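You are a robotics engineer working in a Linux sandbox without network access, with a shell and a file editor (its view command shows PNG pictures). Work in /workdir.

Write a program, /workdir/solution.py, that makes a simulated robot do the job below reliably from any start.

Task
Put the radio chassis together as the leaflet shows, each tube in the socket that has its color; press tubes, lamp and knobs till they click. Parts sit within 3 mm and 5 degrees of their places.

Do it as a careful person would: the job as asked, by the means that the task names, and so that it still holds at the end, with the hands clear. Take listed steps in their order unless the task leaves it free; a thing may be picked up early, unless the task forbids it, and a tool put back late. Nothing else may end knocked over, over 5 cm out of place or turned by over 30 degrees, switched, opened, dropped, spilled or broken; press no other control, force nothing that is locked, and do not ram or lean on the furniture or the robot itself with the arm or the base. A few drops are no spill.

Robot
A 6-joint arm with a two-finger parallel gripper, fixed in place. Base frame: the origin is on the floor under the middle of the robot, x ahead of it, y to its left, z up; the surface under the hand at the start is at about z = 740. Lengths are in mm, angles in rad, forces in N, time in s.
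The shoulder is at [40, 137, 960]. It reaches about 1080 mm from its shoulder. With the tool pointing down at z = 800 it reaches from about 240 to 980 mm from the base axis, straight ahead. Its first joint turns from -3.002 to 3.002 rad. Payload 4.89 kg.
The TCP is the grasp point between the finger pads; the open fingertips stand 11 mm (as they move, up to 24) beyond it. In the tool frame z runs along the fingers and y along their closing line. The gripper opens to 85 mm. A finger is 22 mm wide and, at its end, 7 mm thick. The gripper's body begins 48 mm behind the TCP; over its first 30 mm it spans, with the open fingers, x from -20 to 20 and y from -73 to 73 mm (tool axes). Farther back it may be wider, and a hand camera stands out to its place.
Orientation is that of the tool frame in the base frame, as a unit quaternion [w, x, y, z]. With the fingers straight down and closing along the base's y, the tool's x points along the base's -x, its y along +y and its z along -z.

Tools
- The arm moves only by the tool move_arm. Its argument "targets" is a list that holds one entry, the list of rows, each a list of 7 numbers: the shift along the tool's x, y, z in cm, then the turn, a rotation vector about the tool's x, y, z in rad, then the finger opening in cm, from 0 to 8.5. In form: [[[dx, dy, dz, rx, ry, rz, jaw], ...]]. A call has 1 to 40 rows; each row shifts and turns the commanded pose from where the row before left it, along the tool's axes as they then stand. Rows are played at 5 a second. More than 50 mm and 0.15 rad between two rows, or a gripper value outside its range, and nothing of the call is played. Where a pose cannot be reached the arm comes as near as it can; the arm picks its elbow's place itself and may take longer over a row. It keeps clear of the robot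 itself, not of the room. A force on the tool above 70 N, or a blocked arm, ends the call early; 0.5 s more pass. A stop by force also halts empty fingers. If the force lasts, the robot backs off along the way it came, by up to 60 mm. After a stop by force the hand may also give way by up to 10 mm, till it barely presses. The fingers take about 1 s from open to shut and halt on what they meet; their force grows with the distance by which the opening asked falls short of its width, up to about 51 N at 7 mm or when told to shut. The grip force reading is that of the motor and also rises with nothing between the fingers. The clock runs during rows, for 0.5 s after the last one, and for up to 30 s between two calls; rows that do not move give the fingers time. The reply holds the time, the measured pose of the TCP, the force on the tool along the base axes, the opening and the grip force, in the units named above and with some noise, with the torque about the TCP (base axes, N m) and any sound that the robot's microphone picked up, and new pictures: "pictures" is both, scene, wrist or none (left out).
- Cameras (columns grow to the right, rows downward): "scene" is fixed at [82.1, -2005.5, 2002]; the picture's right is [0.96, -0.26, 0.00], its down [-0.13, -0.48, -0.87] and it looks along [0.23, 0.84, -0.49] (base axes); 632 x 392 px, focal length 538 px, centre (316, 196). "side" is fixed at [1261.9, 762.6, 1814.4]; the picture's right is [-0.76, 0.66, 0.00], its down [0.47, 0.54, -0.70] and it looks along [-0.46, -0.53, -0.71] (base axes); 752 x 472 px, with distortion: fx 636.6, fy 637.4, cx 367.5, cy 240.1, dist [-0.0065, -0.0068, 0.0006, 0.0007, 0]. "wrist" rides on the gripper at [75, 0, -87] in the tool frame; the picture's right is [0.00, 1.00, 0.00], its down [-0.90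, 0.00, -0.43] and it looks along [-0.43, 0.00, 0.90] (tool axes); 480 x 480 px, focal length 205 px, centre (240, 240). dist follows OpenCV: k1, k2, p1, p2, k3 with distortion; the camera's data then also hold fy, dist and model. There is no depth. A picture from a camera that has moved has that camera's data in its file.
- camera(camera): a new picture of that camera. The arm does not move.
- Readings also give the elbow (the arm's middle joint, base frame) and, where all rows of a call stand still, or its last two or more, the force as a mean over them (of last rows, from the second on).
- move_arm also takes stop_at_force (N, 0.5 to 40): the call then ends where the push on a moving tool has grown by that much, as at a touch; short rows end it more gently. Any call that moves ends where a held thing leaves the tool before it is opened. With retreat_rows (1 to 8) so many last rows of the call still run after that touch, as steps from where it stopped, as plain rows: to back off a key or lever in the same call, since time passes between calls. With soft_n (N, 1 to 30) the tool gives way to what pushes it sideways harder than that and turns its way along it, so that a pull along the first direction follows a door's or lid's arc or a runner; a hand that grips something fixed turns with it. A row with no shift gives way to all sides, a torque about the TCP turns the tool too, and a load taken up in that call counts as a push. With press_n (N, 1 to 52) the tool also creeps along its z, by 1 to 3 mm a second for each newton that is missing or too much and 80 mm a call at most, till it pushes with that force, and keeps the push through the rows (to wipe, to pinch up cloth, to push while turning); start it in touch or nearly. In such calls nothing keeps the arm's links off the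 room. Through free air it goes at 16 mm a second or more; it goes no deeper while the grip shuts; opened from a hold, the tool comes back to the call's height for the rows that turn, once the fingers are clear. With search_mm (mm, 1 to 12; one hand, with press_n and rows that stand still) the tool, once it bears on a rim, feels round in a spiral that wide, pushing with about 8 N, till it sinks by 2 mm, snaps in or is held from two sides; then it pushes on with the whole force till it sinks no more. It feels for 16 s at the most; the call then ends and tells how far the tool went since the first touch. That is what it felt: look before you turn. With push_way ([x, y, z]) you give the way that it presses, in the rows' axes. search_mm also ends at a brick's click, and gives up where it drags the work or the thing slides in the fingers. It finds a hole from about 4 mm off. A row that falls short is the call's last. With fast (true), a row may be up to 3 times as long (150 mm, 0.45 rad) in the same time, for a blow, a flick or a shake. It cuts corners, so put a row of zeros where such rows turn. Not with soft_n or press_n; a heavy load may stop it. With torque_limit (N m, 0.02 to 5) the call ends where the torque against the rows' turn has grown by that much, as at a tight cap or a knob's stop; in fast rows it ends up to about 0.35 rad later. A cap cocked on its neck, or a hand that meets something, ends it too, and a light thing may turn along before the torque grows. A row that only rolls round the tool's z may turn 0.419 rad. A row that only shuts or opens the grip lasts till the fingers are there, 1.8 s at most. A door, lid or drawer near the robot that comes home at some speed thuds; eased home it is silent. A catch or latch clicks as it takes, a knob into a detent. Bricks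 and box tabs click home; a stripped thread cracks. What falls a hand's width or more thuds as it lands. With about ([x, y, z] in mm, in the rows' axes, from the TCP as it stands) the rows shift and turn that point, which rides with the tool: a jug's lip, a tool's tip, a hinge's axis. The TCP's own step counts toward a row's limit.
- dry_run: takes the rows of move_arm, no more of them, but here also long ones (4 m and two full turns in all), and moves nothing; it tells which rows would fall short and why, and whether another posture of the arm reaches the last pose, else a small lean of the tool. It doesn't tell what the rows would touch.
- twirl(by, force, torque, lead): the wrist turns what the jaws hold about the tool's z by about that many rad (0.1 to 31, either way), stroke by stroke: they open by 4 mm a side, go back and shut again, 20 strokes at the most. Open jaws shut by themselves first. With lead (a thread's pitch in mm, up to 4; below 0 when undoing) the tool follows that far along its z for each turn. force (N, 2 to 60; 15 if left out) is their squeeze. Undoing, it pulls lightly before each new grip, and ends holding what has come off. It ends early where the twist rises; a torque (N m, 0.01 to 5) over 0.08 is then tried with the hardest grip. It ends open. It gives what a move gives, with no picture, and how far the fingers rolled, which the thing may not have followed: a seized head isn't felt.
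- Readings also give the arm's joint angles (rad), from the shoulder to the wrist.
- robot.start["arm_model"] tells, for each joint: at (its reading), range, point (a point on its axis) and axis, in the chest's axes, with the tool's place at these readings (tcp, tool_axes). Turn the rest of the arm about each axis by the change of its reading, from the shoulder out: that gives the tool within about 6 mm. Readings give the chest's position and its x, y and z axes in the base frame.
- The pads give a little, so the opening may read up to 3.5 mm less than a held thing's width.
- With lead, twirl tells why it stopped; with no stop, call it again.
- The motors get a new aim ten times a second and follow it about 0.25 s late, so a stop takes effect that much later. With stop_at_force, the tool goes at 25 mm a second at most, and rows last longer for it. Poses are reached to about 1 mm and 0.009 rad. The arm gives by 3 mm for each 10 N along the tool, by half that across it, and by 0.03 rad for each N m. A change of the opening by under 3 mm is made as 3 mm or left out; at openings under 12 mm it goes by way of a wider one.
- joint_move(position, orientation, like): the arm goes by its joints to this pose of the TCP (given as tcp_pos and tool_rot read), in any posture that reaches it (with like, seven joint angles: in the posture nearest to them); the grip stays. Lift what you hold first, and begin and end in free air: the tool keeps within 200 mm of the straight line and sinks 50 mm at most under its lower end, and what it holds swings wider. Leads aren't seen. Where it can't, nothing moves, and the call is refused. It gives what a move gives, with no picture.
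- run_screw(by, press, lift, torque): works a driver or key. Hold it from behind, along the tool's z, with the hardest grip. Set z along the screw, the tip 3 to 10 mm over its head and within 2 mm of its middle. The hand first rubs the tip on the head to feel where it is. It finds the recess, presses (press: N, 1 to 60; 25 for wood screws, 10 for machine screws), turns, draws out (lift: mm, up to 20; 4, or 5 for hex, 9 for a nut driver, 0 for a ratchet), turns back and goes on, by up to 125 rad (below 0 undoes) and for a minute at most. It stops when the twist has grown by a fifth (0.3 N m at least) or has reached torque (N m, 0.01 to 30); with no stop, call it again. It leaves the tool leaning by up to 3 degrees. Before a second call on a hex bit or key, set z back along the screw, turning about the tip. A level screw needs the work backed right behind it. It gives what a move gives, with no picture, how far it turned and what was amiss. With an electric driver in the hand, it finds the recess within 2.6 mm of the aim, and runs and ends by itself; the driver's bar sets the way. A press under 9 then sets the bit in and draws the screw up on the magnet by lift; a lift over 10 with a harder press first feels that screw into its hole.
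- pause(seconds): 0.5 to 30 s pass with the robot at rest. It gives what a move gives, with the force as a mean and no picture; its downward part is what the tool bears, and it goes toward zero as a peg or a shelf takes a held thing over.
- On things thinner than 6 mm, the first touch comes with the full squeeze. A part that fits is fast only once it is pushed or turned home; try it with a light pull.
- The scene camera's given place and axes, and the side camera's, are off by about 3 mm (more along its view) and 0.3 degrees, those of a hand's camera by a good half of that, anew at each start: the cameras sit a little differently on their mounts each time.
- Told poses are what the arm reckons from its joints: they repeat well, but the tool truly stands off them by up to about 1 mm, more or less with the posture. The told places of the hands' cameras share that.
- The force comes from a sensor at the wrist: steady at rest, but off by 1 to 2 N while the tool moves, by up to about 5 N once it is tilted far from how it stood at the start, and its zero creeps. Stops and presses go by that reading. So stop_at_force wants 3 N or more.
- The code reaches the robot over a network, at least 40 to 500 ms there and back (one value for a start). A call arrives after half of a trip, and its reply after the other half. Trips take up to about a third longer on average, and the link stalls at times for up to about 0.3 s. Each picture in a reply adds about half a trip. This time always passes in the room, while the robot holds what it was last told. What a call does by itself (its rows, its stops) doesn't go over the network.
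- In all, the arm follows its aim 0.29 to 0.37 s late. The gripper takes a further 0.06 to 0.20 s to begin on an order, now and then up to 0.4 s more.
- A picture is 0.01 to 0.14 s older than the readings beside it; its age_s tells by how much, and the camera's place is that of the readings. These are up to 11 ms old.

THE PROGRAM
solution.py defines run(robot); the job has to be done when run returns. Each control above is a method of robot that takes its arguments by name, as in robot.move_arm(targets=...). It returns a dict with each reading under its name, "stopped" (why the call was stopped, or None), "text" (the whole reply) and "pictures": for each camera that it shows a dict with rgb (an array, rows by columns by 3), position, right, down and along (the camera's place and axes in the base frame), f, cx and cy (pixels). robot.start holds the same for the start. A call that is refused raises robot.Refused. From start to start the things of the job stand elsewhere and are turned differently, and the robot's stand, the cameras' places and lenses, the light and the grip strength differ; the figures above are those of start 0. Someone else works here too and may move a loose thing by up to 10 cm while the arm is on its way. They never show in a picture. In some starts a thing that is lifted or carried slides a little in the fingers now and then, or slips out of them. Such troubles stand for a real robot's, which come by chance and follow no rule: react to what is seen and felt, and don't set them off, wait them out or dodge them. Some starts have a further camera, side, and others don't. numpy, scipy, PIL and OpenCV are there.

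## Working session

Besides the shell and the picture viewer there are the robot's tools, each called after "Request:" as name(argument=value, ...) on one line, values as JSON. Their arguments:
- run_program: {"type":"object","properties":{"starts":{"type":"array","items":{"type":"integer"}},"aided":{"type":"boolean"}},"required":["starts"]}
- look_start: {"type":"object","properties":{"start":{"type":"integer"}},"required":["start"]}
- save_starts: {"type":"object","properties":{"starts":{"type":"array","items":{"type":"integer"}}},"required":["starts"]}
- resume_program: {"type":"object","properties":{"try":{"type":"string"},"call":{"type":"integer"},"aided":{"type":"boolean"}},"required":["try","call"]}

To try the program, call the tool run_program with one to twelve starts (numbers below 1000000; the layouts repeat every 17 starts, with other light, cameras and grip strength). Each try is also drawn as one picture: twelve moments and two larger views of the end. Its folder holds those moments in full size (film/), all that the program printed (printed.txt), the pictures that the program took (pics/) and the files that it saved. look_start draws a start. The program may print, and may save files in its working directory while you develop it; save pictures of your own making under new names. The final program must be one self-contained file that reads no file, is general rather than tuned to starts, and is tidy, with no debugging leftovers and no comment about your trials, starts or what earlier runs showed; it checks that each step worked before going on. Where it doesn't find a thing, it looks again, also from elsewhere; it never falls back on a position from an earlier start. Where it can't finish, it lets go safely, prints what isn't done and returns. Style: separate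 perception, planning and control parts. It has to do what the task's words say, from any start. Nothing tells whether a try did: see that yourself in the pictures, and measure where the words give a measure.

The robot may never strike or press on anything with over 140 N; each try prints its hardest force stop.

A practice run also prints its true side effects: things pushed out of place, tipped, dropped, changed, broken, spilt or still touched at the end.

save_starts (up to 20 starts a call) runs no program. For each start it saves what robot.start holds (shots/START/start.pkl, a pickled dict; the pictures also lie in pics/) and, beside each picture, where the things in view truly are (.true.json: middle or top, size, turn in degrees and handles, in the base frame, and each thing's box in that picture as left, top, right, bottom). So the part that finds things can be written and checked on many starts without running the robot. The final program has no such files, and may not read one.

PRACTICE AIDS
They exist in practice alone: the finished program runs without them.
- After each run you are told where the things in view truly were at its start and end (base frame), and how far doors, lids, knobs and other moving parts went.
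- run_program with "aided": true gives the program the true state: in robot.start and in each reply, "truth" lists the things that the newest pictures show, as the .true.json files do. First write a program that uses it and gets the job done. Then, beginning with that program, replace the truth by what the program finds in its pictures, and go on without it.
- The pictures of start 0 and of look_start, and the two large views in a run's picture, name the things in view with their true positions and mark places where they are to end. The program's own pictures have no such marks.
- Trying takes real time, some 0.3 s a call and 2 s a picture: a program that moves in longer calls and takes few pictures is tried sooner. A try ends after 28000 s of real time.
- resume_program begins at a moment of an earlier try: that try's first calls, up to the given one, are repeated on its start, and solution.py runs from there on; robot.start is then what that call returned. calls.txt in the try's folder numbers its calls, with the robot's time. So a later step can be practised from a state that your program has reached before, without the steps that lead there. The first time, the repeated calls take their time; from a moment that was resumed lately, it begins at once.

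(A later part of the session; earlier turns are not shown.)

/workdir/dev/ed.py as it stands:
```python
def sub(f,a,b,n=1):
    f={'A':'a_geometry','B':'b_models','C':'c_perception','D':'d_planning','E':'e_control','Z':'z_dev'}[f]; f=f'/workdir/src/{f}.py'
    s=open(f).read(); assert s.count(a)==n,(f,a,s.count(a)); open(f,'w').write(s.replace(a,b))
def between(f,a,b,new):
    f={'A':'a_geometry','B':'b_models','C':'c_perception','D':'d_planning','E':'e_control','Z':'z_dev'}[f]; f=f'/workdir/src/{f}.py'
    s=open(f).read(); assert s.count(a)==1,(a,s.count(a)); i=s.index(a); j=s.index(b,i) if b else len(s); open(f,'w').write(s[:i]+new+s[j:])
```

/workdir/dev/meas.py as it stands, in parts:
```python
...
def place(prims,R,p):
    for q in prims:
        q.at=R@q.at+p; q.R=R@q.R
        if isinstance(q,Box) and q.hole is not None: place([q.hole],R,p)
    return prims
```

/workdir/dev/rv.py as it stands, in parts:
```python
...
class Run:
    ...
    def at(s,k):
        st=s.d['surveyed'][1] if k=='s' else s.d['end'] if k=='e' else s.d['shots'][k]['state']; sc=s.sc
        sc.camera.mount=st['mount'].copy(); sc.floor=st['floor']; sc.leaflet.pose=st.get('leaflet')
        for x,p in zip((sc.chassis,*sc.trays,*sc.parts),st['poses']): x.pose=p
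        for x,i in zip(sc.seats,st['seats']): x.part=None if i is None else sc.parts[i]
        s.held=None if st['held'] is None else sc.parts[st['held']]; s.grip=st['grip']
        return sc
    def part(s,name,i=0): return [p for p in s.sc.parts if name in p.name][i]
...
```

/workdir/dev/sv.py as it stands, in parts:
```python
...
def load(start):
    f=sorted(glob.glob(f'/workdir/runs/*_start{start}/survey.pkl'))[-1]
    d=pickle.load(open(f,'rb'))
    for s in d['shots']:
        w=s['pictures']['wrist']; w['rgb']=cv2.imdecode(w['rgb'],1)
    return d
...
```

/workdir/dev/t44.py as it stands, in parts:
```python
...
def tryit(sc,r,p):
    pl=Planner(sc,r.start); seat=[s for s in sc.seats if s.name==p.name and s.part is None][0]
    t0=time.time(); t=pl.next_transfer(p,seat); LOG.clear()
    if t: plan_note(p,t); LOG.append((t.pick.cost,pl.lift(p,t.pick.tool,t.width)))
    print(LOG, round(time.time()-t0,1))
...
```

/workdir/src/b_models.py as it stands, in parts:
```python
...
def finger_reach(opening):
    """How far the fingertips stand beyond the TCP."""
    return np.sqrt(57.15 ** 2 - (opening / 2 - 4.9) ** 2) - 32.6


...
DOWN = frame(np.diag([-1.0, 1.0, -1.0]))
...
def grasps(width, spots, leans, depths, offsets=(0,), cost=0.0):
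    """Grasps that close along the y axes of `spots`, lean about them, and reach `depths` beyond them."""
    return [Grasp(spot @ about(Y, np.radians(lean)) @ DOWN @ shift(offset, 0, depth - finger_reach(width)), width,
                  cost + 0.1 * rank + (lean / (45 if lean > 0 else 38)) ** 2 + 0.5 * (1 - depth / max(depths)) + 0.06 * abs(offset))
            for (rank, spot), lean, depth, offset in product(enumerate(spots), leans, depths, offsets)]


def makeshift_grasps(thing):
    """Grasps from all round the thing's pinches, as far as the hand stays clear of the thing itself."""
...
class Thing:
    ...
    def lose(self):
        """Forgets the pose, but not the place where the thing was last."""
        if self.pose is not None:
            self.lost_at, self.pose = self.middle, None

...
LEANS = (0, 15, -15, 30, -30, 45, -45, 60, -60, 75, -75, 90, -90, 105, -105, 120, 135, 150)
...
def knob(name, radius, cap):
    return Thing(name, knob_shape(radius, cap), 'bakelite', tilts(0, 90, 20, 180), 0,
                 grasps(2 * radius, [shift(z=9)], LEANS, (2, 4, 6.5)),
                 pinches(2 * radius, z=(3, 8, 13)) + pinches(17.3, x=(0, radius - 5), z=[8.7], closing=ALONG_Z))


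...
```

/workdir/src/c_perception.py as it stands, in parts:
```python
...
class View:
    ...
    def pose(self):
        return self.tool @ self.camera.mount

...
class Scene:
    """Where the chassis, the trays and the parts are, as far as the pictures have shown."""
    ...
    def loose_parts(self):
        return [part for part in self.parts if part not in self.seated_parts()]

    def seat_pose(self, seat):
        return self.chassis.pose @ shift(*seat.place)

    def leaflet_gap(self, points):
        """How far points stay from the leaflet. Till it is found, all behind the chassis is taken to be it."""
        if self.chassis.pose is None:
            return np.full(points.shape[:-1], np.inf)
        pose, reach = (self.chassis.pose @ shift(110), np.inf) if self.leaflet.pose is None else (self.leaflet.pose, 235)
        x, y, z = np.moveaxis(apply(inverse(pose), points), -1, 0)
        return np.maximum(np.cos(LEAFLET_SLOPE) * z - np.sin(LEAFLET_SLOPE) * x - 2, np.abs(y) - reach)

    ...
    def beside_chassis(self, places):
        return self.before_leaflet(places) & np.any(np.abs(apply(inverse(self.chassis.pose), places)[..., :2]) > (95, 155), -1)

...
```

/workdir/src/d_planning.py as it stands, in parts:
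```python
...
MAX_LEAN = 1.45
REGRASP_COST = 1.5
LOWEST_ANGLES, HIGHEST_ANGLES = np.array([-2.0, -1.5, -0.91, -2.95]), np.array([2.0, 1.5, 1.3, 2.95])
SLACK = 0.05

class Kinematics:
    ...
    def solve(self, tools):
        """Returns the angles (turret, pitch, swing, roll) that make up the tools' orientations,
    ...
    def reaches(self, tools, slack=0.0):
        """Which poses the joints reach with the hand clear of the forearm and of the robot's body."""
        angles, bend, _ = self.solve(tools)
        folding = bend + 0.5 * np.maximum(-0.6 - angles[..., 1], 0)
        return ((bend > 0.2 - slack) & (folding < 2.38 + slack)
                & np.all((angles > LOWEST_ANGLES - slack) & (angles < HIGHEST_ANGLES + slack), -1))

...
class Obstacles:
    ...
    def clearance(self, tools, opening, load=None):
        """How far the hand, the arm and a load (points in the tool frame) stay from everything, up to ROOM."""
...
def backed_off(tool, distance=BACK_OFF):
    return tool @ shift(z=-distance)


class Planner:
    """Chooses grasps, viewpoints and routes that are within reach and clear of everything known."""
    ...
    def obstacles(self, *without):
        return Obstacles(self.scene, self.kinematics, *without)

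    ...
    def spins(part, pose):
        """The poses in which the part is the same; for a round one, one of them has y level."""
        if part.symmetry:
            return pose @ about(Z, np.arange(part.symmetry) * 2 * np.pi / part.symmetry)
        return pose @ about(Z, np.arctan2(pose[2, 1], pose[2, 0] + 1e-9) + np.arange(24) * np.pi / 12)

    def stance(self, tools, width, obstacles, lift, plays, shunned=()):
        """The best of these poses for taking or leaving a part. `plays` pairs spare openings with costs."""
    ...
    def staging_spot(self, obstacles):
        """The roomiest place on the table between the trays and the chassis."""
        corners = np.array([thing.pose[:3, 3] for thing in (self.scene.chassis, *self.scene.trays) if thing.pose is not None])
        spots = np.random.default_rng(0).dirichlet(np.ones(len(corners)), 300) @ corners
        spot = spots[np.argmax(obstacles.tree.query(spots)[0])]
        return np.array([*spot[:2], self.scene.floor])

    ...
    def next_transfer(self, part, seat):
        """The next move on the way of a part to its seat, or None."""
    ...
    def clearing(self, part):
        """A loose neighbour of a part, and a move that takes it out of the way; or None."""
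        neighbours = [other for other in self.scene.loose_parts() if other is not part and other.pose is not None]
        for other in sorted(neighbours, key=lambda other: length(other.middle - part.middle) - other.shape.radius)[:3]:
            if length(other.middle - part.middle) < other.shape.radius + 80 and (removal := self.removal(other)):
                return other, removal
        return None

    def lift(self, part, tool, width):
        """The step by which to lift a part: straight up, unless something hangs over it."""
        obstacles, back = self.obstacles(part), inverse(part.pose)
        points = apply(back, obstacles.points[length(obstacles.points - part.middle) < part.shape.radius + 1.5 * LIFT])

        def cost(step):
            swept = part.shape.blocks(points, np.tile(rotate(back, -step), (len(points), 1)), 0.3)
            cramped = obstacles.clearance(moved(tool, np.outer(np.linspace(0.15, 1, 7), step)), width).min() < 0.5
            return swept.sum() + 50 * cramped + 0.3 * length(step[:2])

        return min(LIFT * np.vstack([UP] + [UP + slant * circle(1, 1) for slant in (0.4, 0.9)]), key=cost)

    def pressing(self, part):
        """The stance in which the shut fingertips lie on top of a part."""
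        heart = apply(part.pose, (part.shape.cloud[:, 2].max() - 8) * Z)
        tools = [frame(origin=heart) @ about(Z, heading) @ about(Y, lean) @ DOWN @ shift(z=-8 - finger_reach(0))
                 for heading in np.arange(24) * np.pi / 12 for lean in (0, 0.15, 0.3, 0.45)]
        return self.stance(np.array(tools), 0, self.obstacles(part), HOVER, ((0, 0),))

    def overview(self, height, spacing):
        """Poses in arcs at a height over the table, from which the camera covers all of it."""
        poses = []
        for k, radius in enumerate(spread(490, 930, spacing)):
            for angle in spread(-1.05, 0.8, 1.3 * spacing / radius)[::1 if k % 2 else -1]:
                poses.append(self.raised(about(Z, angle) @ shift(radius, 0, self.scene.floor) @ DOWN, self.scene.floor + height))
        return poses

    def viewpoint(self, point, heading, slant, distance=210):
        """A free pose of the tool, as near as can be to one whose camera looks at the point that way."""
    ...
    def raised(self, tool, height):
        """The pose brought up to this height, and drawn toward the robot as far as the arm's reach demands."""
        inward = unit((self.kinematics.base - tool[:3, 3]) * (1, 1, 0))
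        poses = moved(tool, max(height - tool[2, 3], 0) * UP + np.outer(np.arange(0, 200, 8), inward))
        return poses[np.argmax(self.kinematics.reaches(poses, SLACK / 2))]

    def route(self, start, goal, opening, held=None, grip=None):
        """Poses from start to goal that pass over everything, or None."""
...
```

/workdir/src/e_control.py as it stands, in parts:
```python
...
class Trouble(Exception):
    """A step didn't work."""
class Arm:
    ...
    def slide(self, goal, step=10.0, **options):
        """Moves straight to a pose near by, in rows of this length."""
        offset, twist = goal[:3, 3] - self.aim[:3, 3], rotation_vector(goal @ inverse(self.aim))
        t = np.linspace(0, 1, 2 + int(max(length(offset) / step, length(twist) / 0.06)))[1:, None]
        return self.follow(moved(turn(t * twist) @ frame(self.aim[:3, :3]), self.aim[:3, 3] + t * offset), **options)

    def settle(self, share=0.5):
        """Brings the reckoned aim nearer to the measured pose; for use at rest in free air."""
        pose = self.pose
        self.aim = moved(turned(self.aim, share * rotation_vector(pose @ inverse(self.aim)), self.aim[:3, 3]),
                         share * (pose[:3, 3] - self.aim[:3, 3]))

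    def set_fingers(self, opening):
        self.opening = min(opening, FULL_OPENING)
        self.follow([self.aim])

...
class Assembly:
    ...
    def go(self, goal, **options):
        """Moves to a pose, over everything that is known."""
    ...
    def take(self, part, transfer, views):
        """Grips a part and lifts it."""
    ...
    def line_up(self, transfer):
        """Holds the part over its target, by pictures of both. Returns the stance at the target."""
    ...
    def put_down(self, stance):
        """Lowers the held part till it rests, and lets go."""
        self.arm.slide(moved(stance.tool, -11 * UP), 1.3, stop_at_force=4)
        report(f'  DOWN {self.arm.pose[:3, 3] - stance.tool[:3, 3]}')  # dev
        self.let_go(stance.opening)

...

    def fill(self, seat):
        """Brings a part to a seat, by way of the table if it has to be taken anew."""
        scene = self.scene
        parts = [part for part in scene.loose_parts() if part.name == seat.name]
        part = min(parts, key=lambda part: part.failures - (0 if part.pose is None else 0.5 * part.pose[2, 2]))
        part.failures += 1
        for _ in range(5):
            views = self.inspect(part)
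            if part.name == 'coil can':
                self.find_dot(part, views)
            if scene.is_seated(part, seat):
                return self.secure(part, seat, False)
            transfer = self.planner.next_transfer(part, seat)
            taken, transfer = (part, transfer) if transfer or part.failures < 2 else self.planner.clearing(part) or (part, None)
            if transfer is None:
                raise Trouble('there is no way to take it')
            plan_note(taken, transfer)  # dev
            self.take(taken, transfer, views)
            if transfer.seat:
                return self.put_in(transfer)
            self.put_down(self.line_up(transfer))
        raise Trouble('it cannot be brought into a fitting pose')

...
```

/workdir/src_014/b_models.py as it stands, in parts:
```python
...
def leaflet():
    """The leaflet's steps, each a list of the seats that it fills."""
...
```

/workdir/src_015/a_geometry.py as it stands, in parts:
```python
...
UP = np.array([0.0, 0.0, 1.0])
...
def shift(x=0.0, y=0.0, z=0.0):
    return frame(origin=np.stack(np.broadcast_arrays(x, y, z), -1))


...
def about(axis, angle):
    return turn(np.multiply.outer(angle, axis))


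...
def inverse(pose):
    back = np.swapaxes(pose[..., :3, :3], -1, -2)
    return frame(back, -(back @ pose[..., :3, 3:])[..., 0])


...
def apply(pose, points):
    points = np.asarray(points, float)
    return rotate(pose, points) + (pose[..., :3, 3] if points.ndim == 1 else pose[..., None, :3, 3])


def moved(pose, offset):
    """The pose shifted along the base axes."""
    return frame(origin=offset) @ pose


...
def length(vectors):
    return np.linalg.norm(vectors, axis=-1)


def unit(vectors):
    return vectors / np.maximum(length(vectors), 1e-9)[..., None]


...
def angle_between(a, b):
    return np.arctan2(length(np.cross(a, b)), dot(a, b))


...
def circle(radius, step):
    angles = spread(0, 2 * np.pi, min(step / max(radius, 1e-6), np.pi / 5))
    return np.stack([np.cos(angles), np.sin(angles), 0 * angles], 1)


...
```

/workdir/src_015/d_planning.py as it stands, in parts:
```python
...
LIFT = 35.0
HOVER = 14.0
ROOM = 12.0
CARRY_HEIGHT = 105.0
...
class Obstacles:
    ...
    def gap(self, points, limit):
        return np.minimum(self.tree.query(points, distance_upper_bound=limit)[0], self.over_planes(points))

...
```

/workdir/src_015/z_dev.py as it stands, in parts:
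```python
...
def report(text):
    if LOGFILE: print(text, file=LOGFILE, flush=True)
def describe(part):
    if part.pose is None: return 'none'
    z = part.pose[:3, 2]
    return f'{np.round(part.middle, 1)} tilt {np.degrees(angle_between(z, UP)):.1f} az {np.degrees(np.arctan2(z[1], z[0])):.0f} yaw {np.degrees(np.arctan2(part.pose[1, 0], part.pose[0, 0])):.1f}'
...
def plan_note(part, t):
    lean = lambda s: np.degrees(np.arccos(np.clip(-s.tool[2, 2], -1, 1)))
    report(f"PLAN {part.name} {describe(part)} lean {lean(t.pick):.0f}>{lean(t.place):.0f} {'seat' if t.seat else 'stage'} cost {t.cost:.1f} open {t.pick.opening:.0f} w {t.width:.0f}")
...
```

View /workdir/v.png

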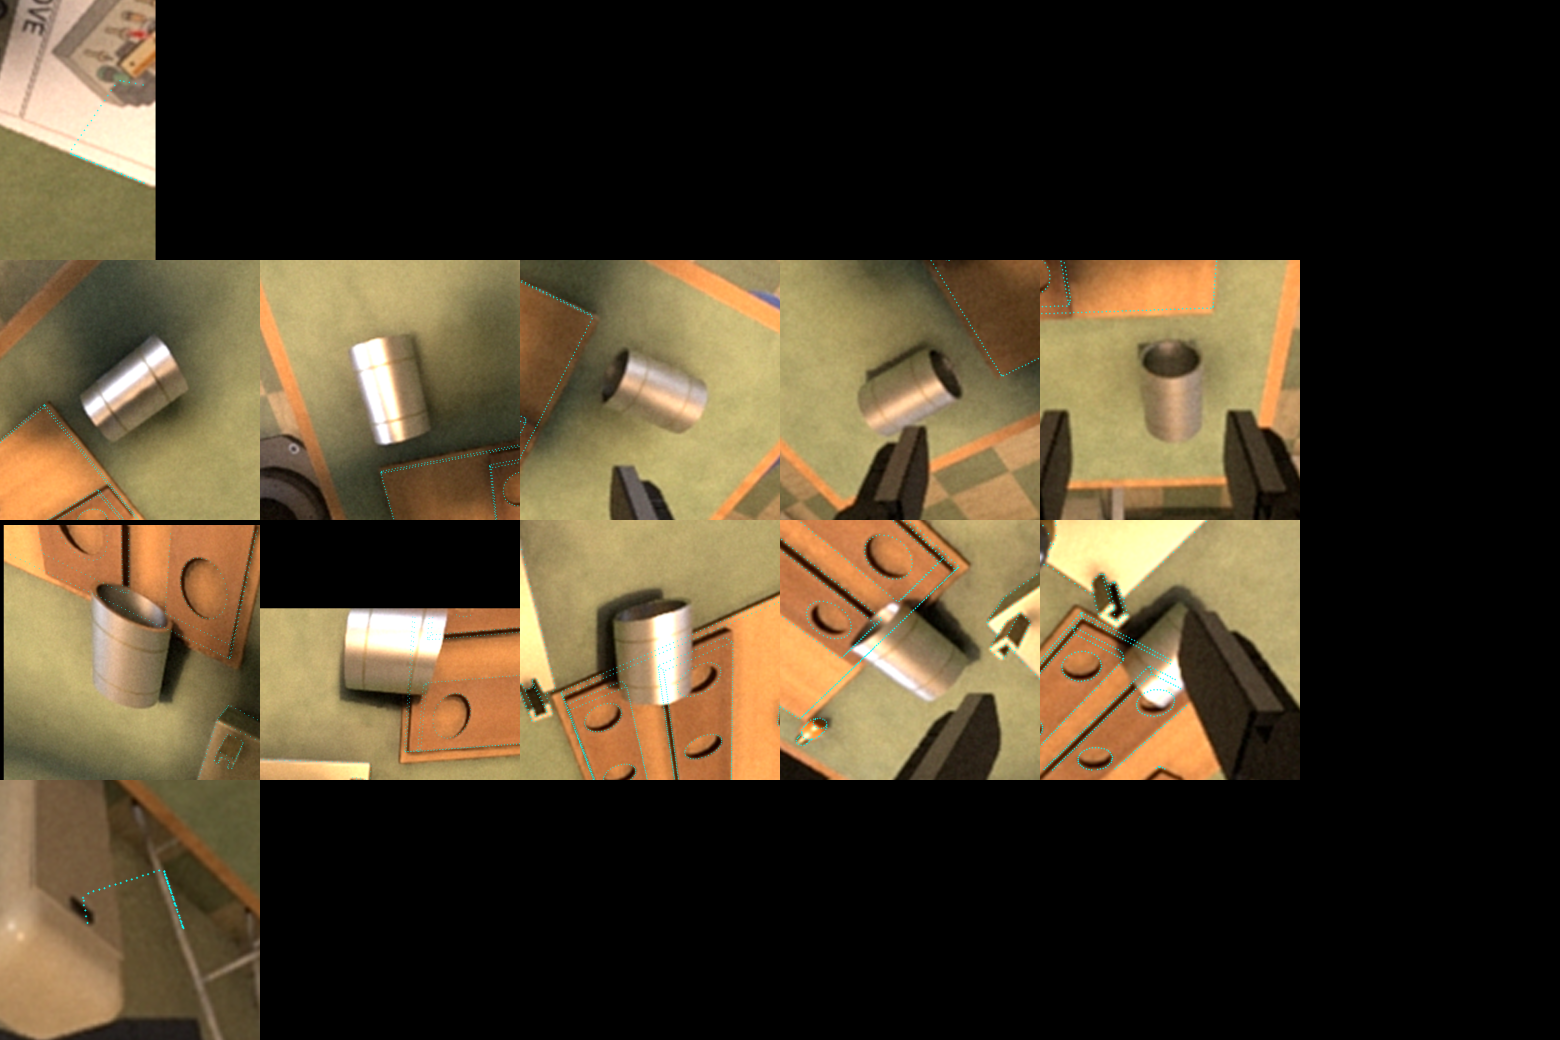

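```bash
cd /workdir/dev; cat > t60.py <<'EOF'
from t44 import *
for name,k,pn in (('015_start324',190,'red tube'),('015_start337',161,'green tube')):
    r=Run(name); sc=r.at(k); p=r.part(pn); print(name,describe(p),'chassis',describe(sc.chassis),'leaflet',describe(sc.leaflet))
    pl=Planner(sc,r.start); K=pl.kinematics; print(K.base,K.upper,K.fore,K.side,K.wrist,K.hand)
    print('leaflet gap',sc.leaflet_gap(p.middle),'in leaflet frame',apply(inverse(sc.leaflet.pose),p.middle),'chassis frame',apply(inverse(sc.chassis.pose),p.middle), 'dist',length((p.middle-K.base)))
    print([t for t in r.d['shots'][k]['truth'] if pn.split()[0] in str(t)])
    tryit(sc,r,p)
    ob=pl.obstacles(p); src=pl.spins(p,p.pose); n=0
    for g in makeshift_grasps(p):
        tools=src@g.tool; lean=np.arccos(-tools[:,2,2]); ok=K.reaches(tools)&(lean<1.45)
        if ok.any():
            for t,l in zip(tools[ok],lean[ok]):
                c=ob.clearance(t[None],g.width)[0]; n+=1
                if c>-3: print(round(g.width),'lean',np.degrees(l).round(),'tilt y',t[2,1].round(2),'clear',c.round(1),'bend',K.solve(t)[1].round(2),K.reaches(moved(t,35*UP)),K.reaches(backed_off(t)))
    print(n)
EOF
python t60.py 2>&1 | awk 'NR<70'
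```

```text
015_start324 [1063.3  343.5  754.3] tilt 90.5 az 83 yaw -10.9 chassis [ 788.3 -166.7  787.5] tilt 0.0 az 160 yaw -5.3 leaflet [970.3 -51.1 798.7] tilt 0.0 az 145 yaw -1.9
[ 60.1   0.  960. ] 424.9853312092522 391.98428294042833 134.0318 99.95405999999997 242.0824
leaflet gap 162.51739902471382 in leaflet frame [110.95 397.52  11.42] chassis frame [226.84 535.14  12.32] dist 1080.1787066888105
[{'name': 'red radio tube', 'centre': [1061.0, 345.0, 755.0], 'size': [29.0, 29.0, 78.0], 'yaw': -7.0, 'tilt': 88, 'foot_top_z': [733.0, 777.0]}]
[] 3.3
25 lean 33.0 tilt y -0.5 clear -2.2 bend 0.29 True True
25 lean 33.0 tilt y -0.5 clear -0.7 bend 0.25 True True
25 lean 33.0 tilt y 0.5 clear -2.2 bend 0.29 True True
25 lean 33.0 tilt y 0.5 clear -0.7 bend 0.25 True True
25 lean 41.0 tilt y 0.5 clear -1.3 bend 0.39 True True
25 lean 33.0 tilt y -0.5 clear -2.2 bend 0.23 True True
25 lean 33.0 tilt y 0.5 clear -2.2 bend 0.23 True True
25 lean 41.0 tilt y 0.5 clear -1.4 bend 0.35 True True
25 lean 41.0 tilt y 0.5 clear -1.4 bend 0.31 True True
566
015_start337 [1081.2  144.8  754.2] tilt 89.4 az -80 yaw -170.3 chassis [ 796.3 -113.   785.6] tilt 0.0 az 169 yaw 5.7 leaflet [1016.8 -211.1  796.6] tilt 0.0 az -138 yaw -13.9
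[ 60.1  -0.1 959.9] 424.95834484791345 391.99329472141244 134.04442 99.98712999999998 242.14613
leaflet gap 125.90647195920076 in leaflet frame [  8.09 360.91  13.39] chassis frame [309.03 230.05  14.11] dist 1051.6547110851466
[{'name': 'green radio tube', 'centre': [1080.0, 144.0, 753.0], 'size': [27.0, 27.0, 66.0], 'yaw': -173.0, 'tilt': 89, 'foot_top_z': [736.0, 771.0]}]
[] 5.5
26 lean 33.0 tilt y 0.5 clear -1.1 bend 0.26 True True
26 lean 33.0 tilt y 0.5 clear -2.7 bend 0.24 True True
26 lean 33.0 tilt y 0.5 clear 0.6 bend 0.28 True True
26 lean 33.0 tilt y 0.5 clear -2.3 bend 0.25 True True
26 lean 30.0 tilt y 0.5 clear 1.3 bend 0.37 True True
26 lean 30.0 tilt y 0.5 clear 1.3 bend 0.37 True True
26 lean 30.0 tilt y 0.5 clear 1.4 bend 0.37 True True
26 lean 30.0 tilt y 0.5 clear -1.7 bend 0.34 True True
26 lean 30.0 tilt y 0.5 clear -1.8 bend 0.35 True True
26 lean 30.0 tilt y 0.5 clear -1.6 bend 0.34 True True
26 lean 33.0 tilt y 0.5 clear -0.9 bend 0.27 True True
26 lean 33.0 tilt y 0.5 clear 0.6 bend 0.3 True True
26 lean 33.0 tilt y 0.5 clear -2.4 bend 0.24 True True
26 lean 33.0 tilt y 0.5 clear -2.3 bend 0.27 True True
26 lean 33.0 tilt y -0.5 clear -0.9 bend 0.27 True True
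26 lean 33.0 tilt y -0.5 clear -2.4 bend 0.24 True True
26 lean 33.0 tilt y -0.5 clear 0.6 bend 0.3 True True
26 lean 33.0 tilt y -0.5 clear -2.3 bend 0.27 True True
26 lean 30.0 tilt y -0.5 clear 1.3 bend 0.37 True True
26 lean 30.0 tilt y -0.5 clear 1.4 bend 0.37 True True
26 lean 30.0 tilt y -0.5 clear 1.3 bend 0.37 True True
26 lean 30.0 tilt y -0.5 clear -1.7 bend 0.34 True True
26 lean 30.0 tilt y -0.5 clear -1.6 bend 0.34 True True
26 lean 30.0 tilt y -0.5 clear -1.8 bend 0.35 True True
26 lean 33.0 tilt y -0.5 clear -1.1 bend 0.26 True True
26 lean 33.0 tilt y -0.5 clear 0.6 bend 0.28 True True
26 lean 33.0 tilt y -0.5 clear -2.7 bend 0.24 True True
26 lean 33.0 tilt y -0.5 clear -2.3 bend 0.25 True True
26 lean 33.0 tilt y 0.5 clear -1.0 bend 0.27 True True
26 lean 33.0 tilt y 0.5 clear -2.6 bend 0.24 True True
26 lean 33.0 tilt y 0.5 clear 0.6 bend 0.29 True True
26 lean 33.0 tilt y 0.5 clear -2.3 bend 0.25 True True
26 lean 30.0 tilt y 0.5 clear 1.4 bend 0.37 True True
26 lean 30.0 tilt y 0.5 clear 1.3 bend 0.37 True True
26 lean 30.0 tilt y 0.5 clear 1.5 bend 0.36 True True
26 lean 30.0 tilt y 0.5 clear -1.6 bend 0.34 True True
26 lean 30.0 tilt y 0.5 clear -1.7 bend 0.34 True True
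26 lean 30.0 tilt y 0.5 clear -1.6 bend 0.34 True True
26 lean 33.0 tilt y 0.5 clear -0.8 bend 0.26 True True
26 lean 33.0 tilt y 0.5 clear 0.7 bend 0.29 True True
26 lean 33.0 tilt y 0.5 clear -2.3 bend 0.23 True True
26 lean 33.0 tilt y 0.5 clear -2.2 bend 0.26 True True
26 lean 33.0 tilt y -0.5 clear -0.8 bend 0.26 True True
26 lean 33.0 tilt y -0.5 clear -2.3 bend 0.23 True True
26 lean 33.0 tilt y -0.5 clear 0.7 bend 0.29 True True
26 lean 33.0 tilt y -0.5 clear -2.2 bend 0.26 True True
26 lean 30.0 tilt y -0.5 clear 1.4 bend 0.37 True True
26 lean 30.0 tilt y -0.5 clear 1.5 bend 0.36 True True
26 lean 30.0 tilt y -0.5 clear 1.3 bend 0.37 True True
```

```bash
cd /workdir/dev; awk '/view 299$/,/view 325$/' ../runs/015_start337/log.txt | grep -v '^    #' | grep -v 'watch $' | cut -c1-200
```

```text
    view 299
    view 300
    view 301
    view 302
  found large knob 0.98 [ 636.2 -223.5  748. ] tilt 179.7 az 99 yaw -180.0
  track large knob True 0.82 n277 foot [ 0. -0. -0.] deg [ 0.  0. -0.]
    view 303
    view 304
  track large knob True 0.79 n116 foot [ 0.1 -0.2  0.5] deg [-0.3 -0.3 -0. ]
PLAN large knob [ 636.3 -223.7  748.5] tilt 179.8 az 1 yaw -179.9 lean 0>0 stage cost 0.4 open 48 w 32
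    view 305
  track large knob True 0.77 n174 foot [-0.1  0.1  0. ] deg [-0.2 -0.1 -0. ]
    view 306
  held large knob 0.78 n28 foot [ 0.  0. -0.] deg [ 0. -0.  0.]
  DOWN [-0.22 -0.18 -0.19]
    view 307
    view 308
  track large knob True 0.81 n115 foot [ 0.4  0.3 -0.2] deg [ 0.1 -0.3  0. ]
PLAN large knob [ 613.6 -147.4  748.5] tilt 179.8 az -16 yaw 178.7 lean 0>0 stage cost 0.4 open 48 w 32
    view 309
  track large knob True 0.77 n173 foot [-0.   0.1 -0.1] deg [-0.1 -0.  -0. ]
    view 310
  held large knob 0.74 n29 foot [0.1 0.  0. ] deg [ 0.  -0.1  0. ]
  DOWN [ 0.01 -0.7  -0.35]
    view 311
    view 312
  track large knob True 0.79 n116 foot [0.  0.4 0.1] deg [-0.1 -0.7  0. ]
PLAN large knob [ 613.6 -147.8  748.6] tilt 179.2 az -17 yaw 179.7 lean 1>0 stage cost 0.4 open 48 w 32
    view 313
  track large knob True 0.77 n173 foot [-0. -0. -0.] deg [ 0.   0.1 -0. ]
    view 314
  held large knob 0.79 n28 foot [-0.  0. -0.] deg [ 0.  0. -0.]
  DOWN [ 0.11 -0.35  0.06]
    view 315
    view 316
  track large knob True 0.79 n116 foot [ 0.5  0.1 -0.4] deg [-0.2  0.1  0. ]
PLAN large knob [ 614.  -147.8  748.6] tilt 179.6 az -112 yaw 166.9 lean 0>0 stage cost 0.4 open 48 w 32
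    view 317
  track large knob True 0.76 n173 foot [-0.1  0.  -0.2] deg [ 0.1 -0.4  0. ]
    view 318
  held large knob 0.75 n28 foot [ 0.  0. -0.] deg [ 0.  0. -0.]
  DOWN [ 0.57  0.04 -0.57]
    view 319
    view 320
  track large knob True 0.80 n116 foot [-0.1  0.4  0.2] deg [-0.5 -0.6  0. ]
PLAN large knob [ 613.9 -147.1  748.5] tilt 179.3 az -40 yaw 159.4 lean 1>0 stage cost 0.4 open 48 w 32
    view 321
  track large knob True 0.79 n173 foot [-0.1  0.   0.1] deg [-0.  -0.3  0. ]
    view 322
  held large knob 0.75 n28 foot [-0.  0. -0.] deg [-0.  0. -0.]
  DOWN [ 0.08 -0.81 -0.24]
TROUBLE large knob: it cannot be brought into a fitting pose
    view 323
    view 324
  track small knob True 0.84 n101 foot [-0.  -0.1  0.1] deg [0. 0. 0.]
PLAN small knob [ 541.8 -493.   754.5] tilt 0.0 az 160 yaw -14.7 lean 0>0 seat cost 0.3 open 41 w 25
    view 325
```

```bash
cd /workdir/dev; grep -l scenes t*.py; for f in $(grep -l scenes t*.py); do echo "--- $f"; cat $f; done | head -120; cat sv.py | head -30
```

```text
t10.py
t11.py
--- t10.py
from lib import *
L=pickle.load(open('labels.pkl','rb')); OUT={}
LOG=[]
import lib; lib.report=LOG.append
for s in STARTS[int(sys.argv[1])::2][:int(sys.argv[2])]:
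    t=time.time(); d,cam,V=views_of(s); LOG.clear()
    st=dict(d['start']); st['pictures']={'wrist':dict(right=cam.told[:3,0],down=cam.told[:3,1],along=cam.told[:3,2],position=[0,0,0])}
    sc=Scene(st); sc.camera=cam; cam.learn_light(V[:18])
    vol=sc.volume(V[:18],(730,-80),(350,680))
    sc.find_fixture(sc.chassis,vol,V[:18],lambda p:p[...,0]>0); sc.calibrate(V)
    vol=sc.volume(V,(730,-80),(350,680))
    def allowed(p):
        q=apply(inverse(sc.chassis.pose),p); return (q[...,0]<110)&((np.abs(q[...,0])>95)|(np.abs(q[...,1])>155))
    def off(p):
        return allowed(p)&np.all([length(p-x.pose[:3,3])>190 for x in sc.things()],0)
    for tr in sc.trays: sc.find_fixture(tr,vol,V,off,8)
    txt=[l for l in LOG]+['%.1f,%.0f'%(length(a.pose[:3,3]-L[s][k][:3,3]),np.degrees(length(rotation_vector(inverse(a.pose)@L[s][k])))) for a,k in zip(sc.things(),('chassis','t1','t2'))]; txt=txt[3:]
    for p in sc.parts:
        ok=sc.find_part(p,vol,V,(18,) if p.name=='dial plate' else (0,6),allowed)
        if not ok: txt.append(p.name+' MISSING'); continue
        if p.name=='coil can' and p.pose[2,2]<.7: txt.append(f'dot {sc.turn_dot_up(p,V)} {LOG[-1][12:]}')
        e=min((length(np.array(x['centre'])-p.middle),abs(np.degrees(angle_between(p.pose[:3,2],UP))-x['tilt'])) for x in d['truth'] if x['name'].split()[-1] in p.name and (x['name'].split()[0] in p.name or p.name in('shield','lamp','speaker','capacitor')))
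        if (e[0]>2.5 or e[1]>3) and not(p.name=='small knob' and e[0]>20): txt.append(f'{p.name} {e[0]:.1f} {e[1]:.1f}')
    print(s,'%.0f'%(time.time()-t),' | '.join(txt),flush=True)
    OUT[s]=(st,cam.mount,sc.floor,[x.pose for x in (sc.chassis,*sc.trays,*sc.parts)])
pickle.dump(OUT,open(f'scenes{sys.argv[1]}.pkl','wb'))
--- t11.py
from lib import *
import lib
LOG=[]; lib.report=LOG.append
S={**pickle.load(open('scenes0.pkl','rb')),**pickle.load(open('scenes1.pkl','rb'))}
def scene_of(s,V=None):
    st,mount,floor,poses=S[s]; d,cam,V=views_of(s); sc=Scene(st); sc.camera=cam; cam.mount=mount; sc.floor=floor; cam.learn_light(V[:18])
    for x,p in zip((sc.chassis,*sc.trays,*sc.parts),poses): x.pose=p
    return d,sc,V
if __name__=='__main__':
  ims=[]
  for a in sys.argv[1:]:
    s,name=a.split(':'); s=int(s); d,sc,V=scene_of(s)
    p=[x for x in sc.parts if name in x.name][0]; tr=[x for x in d['truth'] if name in x['name']][0]; c=np.array(tr['centre'])
    print(s,name,c,tr['tilt'],'found',describe(p))
    ims+=closeups(V,[(p.shape,p.pose)] if p.pose is not None else [],c,5,60,230,sc.bodies(p))
    p.pose=None
    vol=sc.volume(V,(730,-80),(350,680))
    def allowed(p):
        q=apply(inverse(sc.chassis.pose),p); return (q[...,0]<110)&((np.abs(q[...,0])>95)|(np.abs(q[...,1])>155))
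    for k,pose in enumerate(vol.proposals(p,sc.floor+np.array((0,6)),30,allowed)):
        e=length(apply(pose,p.shape.middle)-c)
        if e<30:
            near=sc.nearest_views(V,apply(pose,p.shape.middle),5)
            m=fit(p.shape,pose,near,sc.bodies(),(10,7,5,3,2,2),(6,6,6,.25,.25,.25))
            print('  ',k,'%.1f'%e,'tilt %.0f'%np.degrees(angle_between(pose[:3,2],UP)),'-> %.1f'%length(apply(m.pose,p.shape.middle)-c),'tilt %.0f'%np.degrees(angle_between(m.pose[:3,2],UP)),'sup %.2f'%m.support,m.count,'col %.2f'%colour_agreement(p.shape,m.pose,near,sc.bodies(p)),sc.overlaps(p,m.pose))
  sheet(ims,5)
import pickle,cv2,glob,numpy as np
def load(start):
    f=sorted(glob.glob(f'/workdir/runs/*_start{start}/survey.pkl'))[-1]
    d=pickle.load(open(f,'rb'))
    for s in d['shots']:
        w=s['pictures']['wrist']; w['rgb']=cv2.imdecode(w['rgb'],1)
    return d
def sheet(ims,cols,path='/workdir/v.png',gamma=0.8):
    h,w=ims[0].shape[:2]; n=-(-len(ims)//cols)*cols
    ims=list(ims)+[ims[0]*0]*(n-len(ims))
    im=np.vstack([np.hstack(ims[i:i+cols]) for i in range(0,n,cols)])
    cv2.imwrite(path,(255*(im[...,::-1]/255.)**gamma).astype(np.uint8))
```

```bash
cd /workdir/dev; python - <<'EOF'
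from ed import *
sub('B',"grasps(2 * radius, [shift(z=9)], LEANS, (2, 4, 6.5)),","grasps(2 * radius, [shift(z=9), shift(z=5)], LEANS, (2, 4, 6.5)),")
EOF
cat > t61.py <<'EOF'
"""plans the whole job on stored scenes; t61.py half [rests]"""
from rv import *
S={**pickle.load(open('scenes0.pkl','rb')),**pickle.load(open('scenes1.pkl','rb'))}
R=Run('014_start309'); START=R.start
def scene_of(s):
    st,mount,floor,poses=S[s]; sc=Scene(START); sc.floor=floor; st=load(s)['start']
    for x,p in zip((sc.chassis,*sc.trays,*sc.parts),poses): x.pose=p
    return sc,Planner(sc,st)
lean=lambda s: round(np.degrees(np.arccos(np.clip(-s.tool[2,2],-1,1))))
def bring(sc,pl,p,seat):
    out=[]
    for _ in range(5):
        t=pl.next_transfer(p,seat)
        if t is None: return out+['NONE']
        grip=inverse(p.pose)@t.pick.tool; up=moved(t.pick.tool,pl.lift(p,t.pick.tool,t.width)); hover=moved(t.place.tool,((seat.depth if t.seat else 0)+HOVER)*UP)
        bearing=np.arctan2(*(p.middle-pl.kinematics.base)[1::-1]); vp=pl.viewpoint(p.middle,bearing+.7,.45,200)
        bad='' if vp is not None and pl.route(vp,backed_off(t.pick.tool),t.pick.opening) is not None else ' NOWAY-TO'
        bad+='' if pl.route(up,hover,t.width,p,grip) is not None else ' NOWAY-CARRY'
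        out.append(f'{lean(t.pick)}>{lean(t.place)}/{t.cost:.1f}{bad}'); p.pose=t.place.tool@inverse(grip)
        if t.seat:
            seat.part=p
            if seat.clicks and pl.pressing(p).tool is None: out.append('NOPRESS')
            if pl.route(backed_off(t.place.tool),pl.overview(225,150)[3],t.place.opening) is None: out.append('NOWAY-BACK')
            return out
    return out+['LOOP']
if __name__=='__main__':
  for s in sorted(S)[int(sys.argv[1])::2]:
    sc,pl=scene_of(s); t0=time.time(); line=[]
    for seats in sc.steps:
        for seat in sorted(seats,key=lambda x:-x.place[0]):
            ps=[p for p in sc.loose_parts() if p.name==seat.name and p.pose is not None]
            if not ps: line.append(seat.name+' missing'); continue
            p=min(ps,key=lambda p:-p.pose[2,2]); out=bring(sc,pl,p,seat)
            if len(out)>1 or 'NO' in out[0] or float(out[0].split('/')[1])>3.5: line.append(f"{seat.name}: {' '.join(out)}")
            if seat.part is None: seat.part=p; p.pose=sc.seat_pose(seat)
    print(s,'L%d'%(s%17),'x%.0f'%sc.chassis.pose[0,3],'%.0fs'%(time.time()-t0),' | '.join(line),flush=True)
EOF
(OMP_NUM_THREADS=1 python t61.py 0 > o0.txt 2>&1 &) ; OMP_NUM_THREADS=1 python t61.py 1 > o1.txt 2>&1; sleep 20; cat o0.txt o1.txt
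```

```text
102 L0 x784 26s red tube: 1>1/5.8 59>30/1.6 | gold tube: 13>75/3.2 0>0/0.0
104 L2 x780 15s green tube missing | red tube: 32>60/3.7 0>0/0.0
107 L5 x947 40s coil can: 1>0/5.6 60>30/2.2 | black tube: 9>1/5.2 59>30/1.3 | lamp: 2>0/7.4 60>30/3.2
109 L7 x898 23s white tube: 21>75/3.8 15>15/0.2 | gold tube: 2>1/5.7 59>30/1.6
111 L9 x939 38s green tube: 0>1/5.2 59>30/1.7 | red tube: 31>60/3.6 | lamp: 1>0/7.2 60>30/2.9
113 L11 x798 35s coil can: 2>0/6.1 60>30/2.2 | red tube: 29>60/3.2 0>0/0.0 | lamp: 2>0/6.2 60>30/2.6 | speaker: 47>36/5.6 44>0/1.6
103 L1 x788 35s coil can: 1>0/6.1 60>30/2.2 | lamp: 0>0/7.1 60>30/2.7
106 L4 x857 15s white tube: 15>75/3.4 0>0/0.0 | green tube: 14>75/3.4 0>0/0.0
108 L6 x896 13s green tube: 21>75/4.3 0>0/0.0 | gold tube: 13>75/3.9 0>0/0.0 | lamp missing
110 L8 x847 20s white tube: 34>60/3.2 0>0/0.0 | green tube: 16>75/3.7 0>0/0.0 | red tube: 15>75/3.3 0>0/0.0 | lamp: 46>60/4.9
112 L10 x822 28s white tube missing | lamp: 15>0/8.1 60>30/2.8
114 L12 x818 19s green tube: 21>75/5.1 0>0/0.0 | lamp: 31>60/4.1
116 L14 x795 17s 
118 L16 x951 22s gold tube: 28>60/3.8 | lamp: 18>60/5.3
```

```bash
cd /workdir/dev; cat o0.txt o1.txt | tail -3 >/dev/null; cat > t62.py <<'EOF'
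"""plans from every rest of every part at random places; t62.py seed"""
from t61 import *
rng=np.random.default_rng(int(sys.argv[1])); T0=time.time()
for s in sys.argv[2:]:
    sc,pl=scene_of(int(s))
    for seats in sc.steps:
        for seat in sorted(seats,key=lambda x:-x.place[0]):
            p=[p for p in sc.loose_parts() if p.name==seat.name][0]; line=[]
            rests=p.rests+([about(Y,np.pi)] if p.name in('coil can','capacitor','lamp','dial plate') else [])
            if seat.name in ('gold tube','black tube') or sum(x.name==seat.name and x.part is not None for x in sc.seats): rests=[]
            for rest in rests:
                ob=pl.obstacles(p)
                while True:
                    c=np.array([rng.uniform(450,900),sc.chassis.pose[1,3]+rng.uniform(-450,450),sc.floor+10])
                    if ob.gap(c+20*UP,200)>15 and ob.tree.query(c)[0]>p.shape.radius+5 and sc.beside_chassis(c) and not any(np.all(np.abs(apply(inverse(t.pose),c)[:2])<115) for t in sc.trays): break
                q=about(Z,rng.uniform(0,7))@rest; p.pose=moved(q,c-10*UP-apply(q,p.shape.middle)*(1,1,0)-apply(q,p.shape.cloud)[:,2].min()*UP); seat.part=None
                t0=time.time(); out=bring(sc,pl,p,seat); line.append(f"[{np.degrees(angle_between(rest[:3,2],UP)):.0f}] {' '.join(out)} {time.time()-t0:.0f}s")
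            if line: print(s,seat.name,' '.join(line),flush=True)
            seat.part=p; p.pose=sc.seat_pose(seat)
EOF
(OMP_NUM_THREADS=1 python t62.py 0 102 107 > o0.txt 2>&1 &) ; OMP_NUM_THREADS=1 timeout 560 python t62.py 1 118 106 > o1.txt 2>&1; sleep 10; cat o0.txt o1.txt
```

```text
102 capacitor [0] 0>0/0.0 0s [90] 0>0/6.6 60>30/2.2 17s [180] 75>15/8.1 60>30/2.2 18s
102 coil can [0] 0>0/0.0 0s [90] 45>45/2.6 1s [180] 45>45/8.4 60>30/2.2 3s
102 white tube [0] 0>0/0.0 0s [89] 20>75/4.3 0>0/0.0 9s
102 green tube [0] 0>0/0.0 0s [89] 15>1/5.5 59>30/1.7 14s
102 red tube [0] 0>0/0.0 0s [89] 1>1/5.5 59>30/1.6 14s
102 shield [0] 0>0/0.1 0s [90] 60>30/1.2 1s [12] 3>15/0.2 1s
102 lamp [0] 0>0/0.2 1s [90] 15>15/6.4 60>30/2.9 35s [180] 60>30/2.2 15>15/6.4 60>30/2.9 43s
102 speaker [0] 0>0/0.1 0s [44] 44>0/1.6 0s [90] 40>6/4.5 44>0/1.6 1s [127] 23>23/0.6 22>15/7.8 60>30/2.5 7s [90] 0>0/0.5 30>60/5.8 0>0/0.0 6s [90] 50>79/11.8 14>14/4.0 44>0/1.6 1s [90] 55>69/8.8 44>0/1.7 1s
102 dial plate [0] 0>0/1.9 0s [180] NONE 5s
102 small knob [0] 0>0/0.3 1s [90] 45>45/2.5 2s [20] 20>0/0.4 1s [180] 45>45/8.6 60>30/2.2 4s
102 large knob [0] 0>0/0.3 1s [90] 60>30/1.7 2s [20] 5>15/0.4 1s [180] 45>45/7.5 60>30/1.4 4s
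107 capacitor [0] 15>15/0.3 0s [90] 45>45/2.6 1s [180] 75>15/8.1 60>30/2.2 7s
107 coil can [0] 15>15/0.2 0s [90] 30>60/3.4 1s [180] 75>15/8.1 60>30/2.2 2s
107 white tube [0] 15>15/0.5 0s [89] 59>30/1.4 1s
107 green tube [0] 15>15/0.2 0s [89] 59>30/1.7 1s
107 red tube [0] 15>15/0.2 0s [89] 29>60/2.7 1s
107 shield [0] 15>15/0.3 0s [90] 60>30/1.1 0s [12] 8>15/0.2 0s
118 capacitor [0] 15>15/0.4 0s [90] 60>30/2.3 1s [180] 75>15/8.1 60>30/2.2 13s
118 coil can [0] 15>15/0.2 0s [90] 15>75/3.4 15>15/0.2 2s [180] 75>15/7.8 60>30/2.2 3s
118 white tube [0] 15>15/0.3 0s [89] 59>30/1.4 2s
118 green tube [0] 15>15/0.2 0s [89] 44>45/2.4 3s
118 red tube [0] 15>15/0.2 0s [89] 59>30/1.6 1s
118 shield [0] 15>15/0.3 0s [90] 60>30/1.2 0s [12] 5>15/0.2 0s
118 lamp [0] 15>15/0.3 1s [90] 30>60/5.0 9s [180] 60>30/2.2 30>60/5.0 39s
118 speaker [0] 0>0/0.1 0s [44] 14>30/2.2 0s [90] 60>30/2.5 0s [127] 22>61/6.4 44>0/1.7 1s [90] 45>45/5.6 0>0/0.0 1s [90] 50>74/5.9 0>0/0.1 1s [90] 50>50/4.6 55>69/9.0 14>30/2.2 14s
118 dial plate [0] 0>0/1.1 1s [180] NONE 7s
118 small knob [0] 0>0/0.3 2s [90] 60>30/2.4 1s [20] 20>0/0.3 1s [180] 45>45/8.6 60>30/2.2 6s
118 large knob [0] 0>0/0.3 1s [90] 45>45/2.0 1s [20] 20>0/0.3 1s [180] 45>45/7.5 60>30/1.5 5s
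106 capacitor [0] 15>15/0.4 0s [90] 0>0/6.6 60>30/2.2 8s [180] 75>15/8.1 60>30/2.2 9s
106 coil can [0] 0>0/0.0 0s [90] 15>75/3.3 0>0/0.0 1s [180] 45>45/8.4 60>30/2.2 2s
106 white tube [0] 0>0/0.0 0s [89] 15>1/5.3 59>30/1.4 6s
106 green tube [0] 0>0/0.0 0s [89] 59>30/1.7 1s
106 red tube [0] 0>0/0.0 0s [89] 20>75/3.8 0>0/0.0 2s
106 shield [0] 0>0/0.1 0s [90] 21>75/3.4 0>0/0.1 1s [12] 12>0/0.1 0s
106 lamp [0] 0>0/0.2 1s [90] 0>0/6.2 60>30/2.6 18s [180] 60>30/2.2 30>30/6.3 60>30/2.6 32s
106 speaker [0] 0>0/0.1 0s [44] 14>30/2.3 0s [90] 60>30/2.6 0s [127] 47>36/6.0 44>0/1.6 1s [90] 45>45/5.5 0>0/0.0 1s [90] 50>79/11.8 14>14/4.0 44>0/1.6 1s [90] 71>29/5.3 0s
106 dial plate [0] 0>0/1.1 0s [180] NONE 4s
106 small knob [0] 0>0/0.3 1s [90] 15>75/4.6 3s [20] 5>15/0.4 1s [180] 45>45/8.6 60>30/2.2 4s
106 large knob [0] 15>15/0.8 1s [90] 45>45/2.1 1s [20] 5>15/0.4 1s [180] 45>45/7.5 60>30/1.5 4s
```

```bash
cd /workdir/dev; python - <<'EOF'
from ed import *
sub('D','''    def lift(self, part, tool, width):''','''    def raking(self, part):
        """A pose of the shut fingertips behind a part, and a stroke that pushes it toward the free table; or None."""
        everything, others = self.obstacles(), self.obstacles(part)
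        points = apply(part.pose, part.shape.cloud)
        wanted = unit(self.staging_spot(others) - part.middle)
        turns = about(Z, np.arange(12) * np.pi / 6)[:, None] @ about(Y, np.arange(4) * 0.3)
        tips = turns.reshape(-1, 4, 4) @ DOWN @ shift(z=-finger_reach(0))
        for way in sorted(circle(1, 0.4), key=lambda way: -way @ wanted)[:11]:
            steps = np.outer(np.linspace(0.2, 1, 5), RAKE_STROKE * way)
            if others.gap(points[::3] + steps[:, None] + 8 * UP, ROOM).min() < 2:
                continue
            for room in (14, 22, 32):
                behind = part.middle + (np.min((points - part.middle) @ way) - room) * way
                tools = moved(tips, [*behind[:2], points[:, 2].min()] + (4 + 11 * np.abs(tips[:, 2:3, 0])) * UP)
                free = [others.clearance(moved(tool, steps), 0).min() > 1.2 and self.kinematics.reaches(moved(tool, steps)).all()
                        for tool in tools]
                if any(free) and (stance := self.stance(tools[free], 0, everything, LIFT, ((0, 0),))).tool is not None:
                    return stance.tool, steps[-1]
        return None

    def lift(self, part, tool, width):''')
sub('D','REGRASP_COST = 1.5\n','REGRASP_COST = 1.5\nRAKE_STROKE = 90.0\n')
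sub('E','''            taken, transfer = (part, transfer) if transfer or part.failures < 2 else self.planner.clearing(part) or (part, None)
            if transfer is None:
                raise Trouble('there is no way to take it')
            plan_note(taken, transfer)  # dev
            self.take(taken, transfer, views)
''','''            if transfer is None:
                self.make_room(part, views)
                continue
            plan_note(part, transfer)  # dev
            self.take(part, transfer, views)
''')
sub('E','''    def fill(self, seat):''','''    def rake(self, part, tool, stroke):
        """Pushes a part over the table with the shut fingertips."""
        arm = self.arm
        self.go(self.planner.raised(arm.aim, tool[2, 3] + CARRY_HEIGHT))
        arm.set_fingers(0)
        self.go(moved(tool, LIFT * UP))
        if arm.slide(tool, 2.5, stop_at_force=5):
            arm.slide(moved(tool, stroke), 3, stop_at_force=6)
        part.pose = moved(part.pose, (arm.pose - tool)[:3, 3] * (1, 1, 0))
        part.lose()
        arm.slide(moved(arm.aim, LIFT * UP - 0.05 * stroke), 7)
        arm.settle(1.0)

    def make_room(self, part, views):
        """Moves a neighbour of a part that can't be gripped, or the part itself, unless others can go first."""
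        if part.failures > 1 and (clearing := self.planner.clearing(part)):
            plan_note(*clearing)  # dev
            self.take(*clearing, views)
            self.put_down(self.line_up(clearing[1]))
        elif part.failures > 1 and (raking := self.planner.raking(part)):
            report(f'RAKE {part.name} {describe(part)} {raking[1]}')  # dev
            self.rake(part, *raking)
        else:
            raise Trouble('there is no way to take it')

    def fill(self, seat):''')
EOF
cat > t60.py <<'EOF'
from t44 import *
for name,k,pn in (('015_start324',190,'red tube'),('015_start337',161,'green tube')):
    r=Run(name); sc=r.at(k); p=r.part(pn); pl=Planner(sc,r.start); p0=p.pose
    for dx in (0,40,80,120):
        p.pose=moved(p0,(dx,0,0)); t0=time.time(); k=pl.raking(p); print(describe(p),k and (k[0][:3,3],np.degrees(np.arccos(-k[0][2,2])),k[0][:3,1],k[1]),time.time()-t0)
    # between the chassis and the leaflet
    for y in (-100,0,100):
        q=sc.chassis.pose@shift(105,y-35)@about(X,-np.pi/2); p.pose=moved(q,(sc.floor-apply(q,p.shape.cloud)[:,2].min())*UP); t0=time.time(); k=pl.raking(p)
        print(describe(p),k and (k[0][:3,3],np.degrees(np.arccos(-k[0][2,2])),k[0][:3,1],k[1]),time.time()-t0); tryit(sc,r,p)
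EOF
python t60.py
```

```text
[1063.3  343.5  754.3] tilt 90.5 az 83 yaw -10.9 None 2.1655983924865723
[1103.3  343.5  754.3] tilt 90.5 az 83 yaw -10.9 None 2.0165133476257324
[1143.3  343.5  754.3] tilt 90.5 az 83 yaw -10.9 None 1.9534947872161865
[1183.3  343.5  754.3] tilt 90.5 az 83 yaw -10.9 None 1.9000740051269531
[ 883.8 -274.   756.4] tilt 90.0 az 85 yaw -5.3 None 0.78298020362854
['PLAN red tube [ 883.8 -274.   756.4] tilt 90.0 az 85 yaw -5.3 lean 0>1 stage cost 1.7 open 85 w 78', (np.float64(1.0033084815441424), array([ 0.,  0., 35.]))] 11.0
[ 893.  -174.4  756.4] tilt 90.0 az 85 yaw -5.3 None 0.7859258651733398
[] 8.8
[902.2 -74.8 756.4] tilt 90.0 az 85 yaw -5.3 None 0.784698486328125
[] 9.1
[1081.2  144.8  754.2] tilt 89.4 az -80 yaw -170.3 (array([1032.14,  193.55,  771.4 ]), np.float64(34.377467707849426), array([ 0.5 , -0.87,  0.  ]), array([ 50.  , -74.83,   0.  ])) 1.8086578845977783
[1121.2  144.8  754.2] tilt 89.4 az -80 yaw -170.3 None 2.1472201347351074
[1161.2  144.8  754.2] tilt 89.4 az -80 yaw -170.3 None 2.11987566947937
[1201.2  144.8  754.2] tilt 89.4 az -80 yaw -170.3 None 2.0572917461395264
[ 911.1 -205.9  753.2] tilt 90.0 az 96 yaw 5.7 None 1.2165515422821045
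['PLAN green tube [ 911.1 -205.9  753.2] tilt 90.0 az 96 yaw 5.7 lean 0>1 stage cost 0.8 open 82 w 66', (np.float64(0.050062390380719385), array([ 0.,  0., 35.]))] 11.8
[ 901.1 -106.4  753.2] tilt 90.0 az 96 yaw 5.7 None 1.2597424983978271
[] 9.8
[891.2  -6.9 753.2] tilt 90.0 az 96 yaw 5.7 None 1.263199806213379
[] 10.8
```

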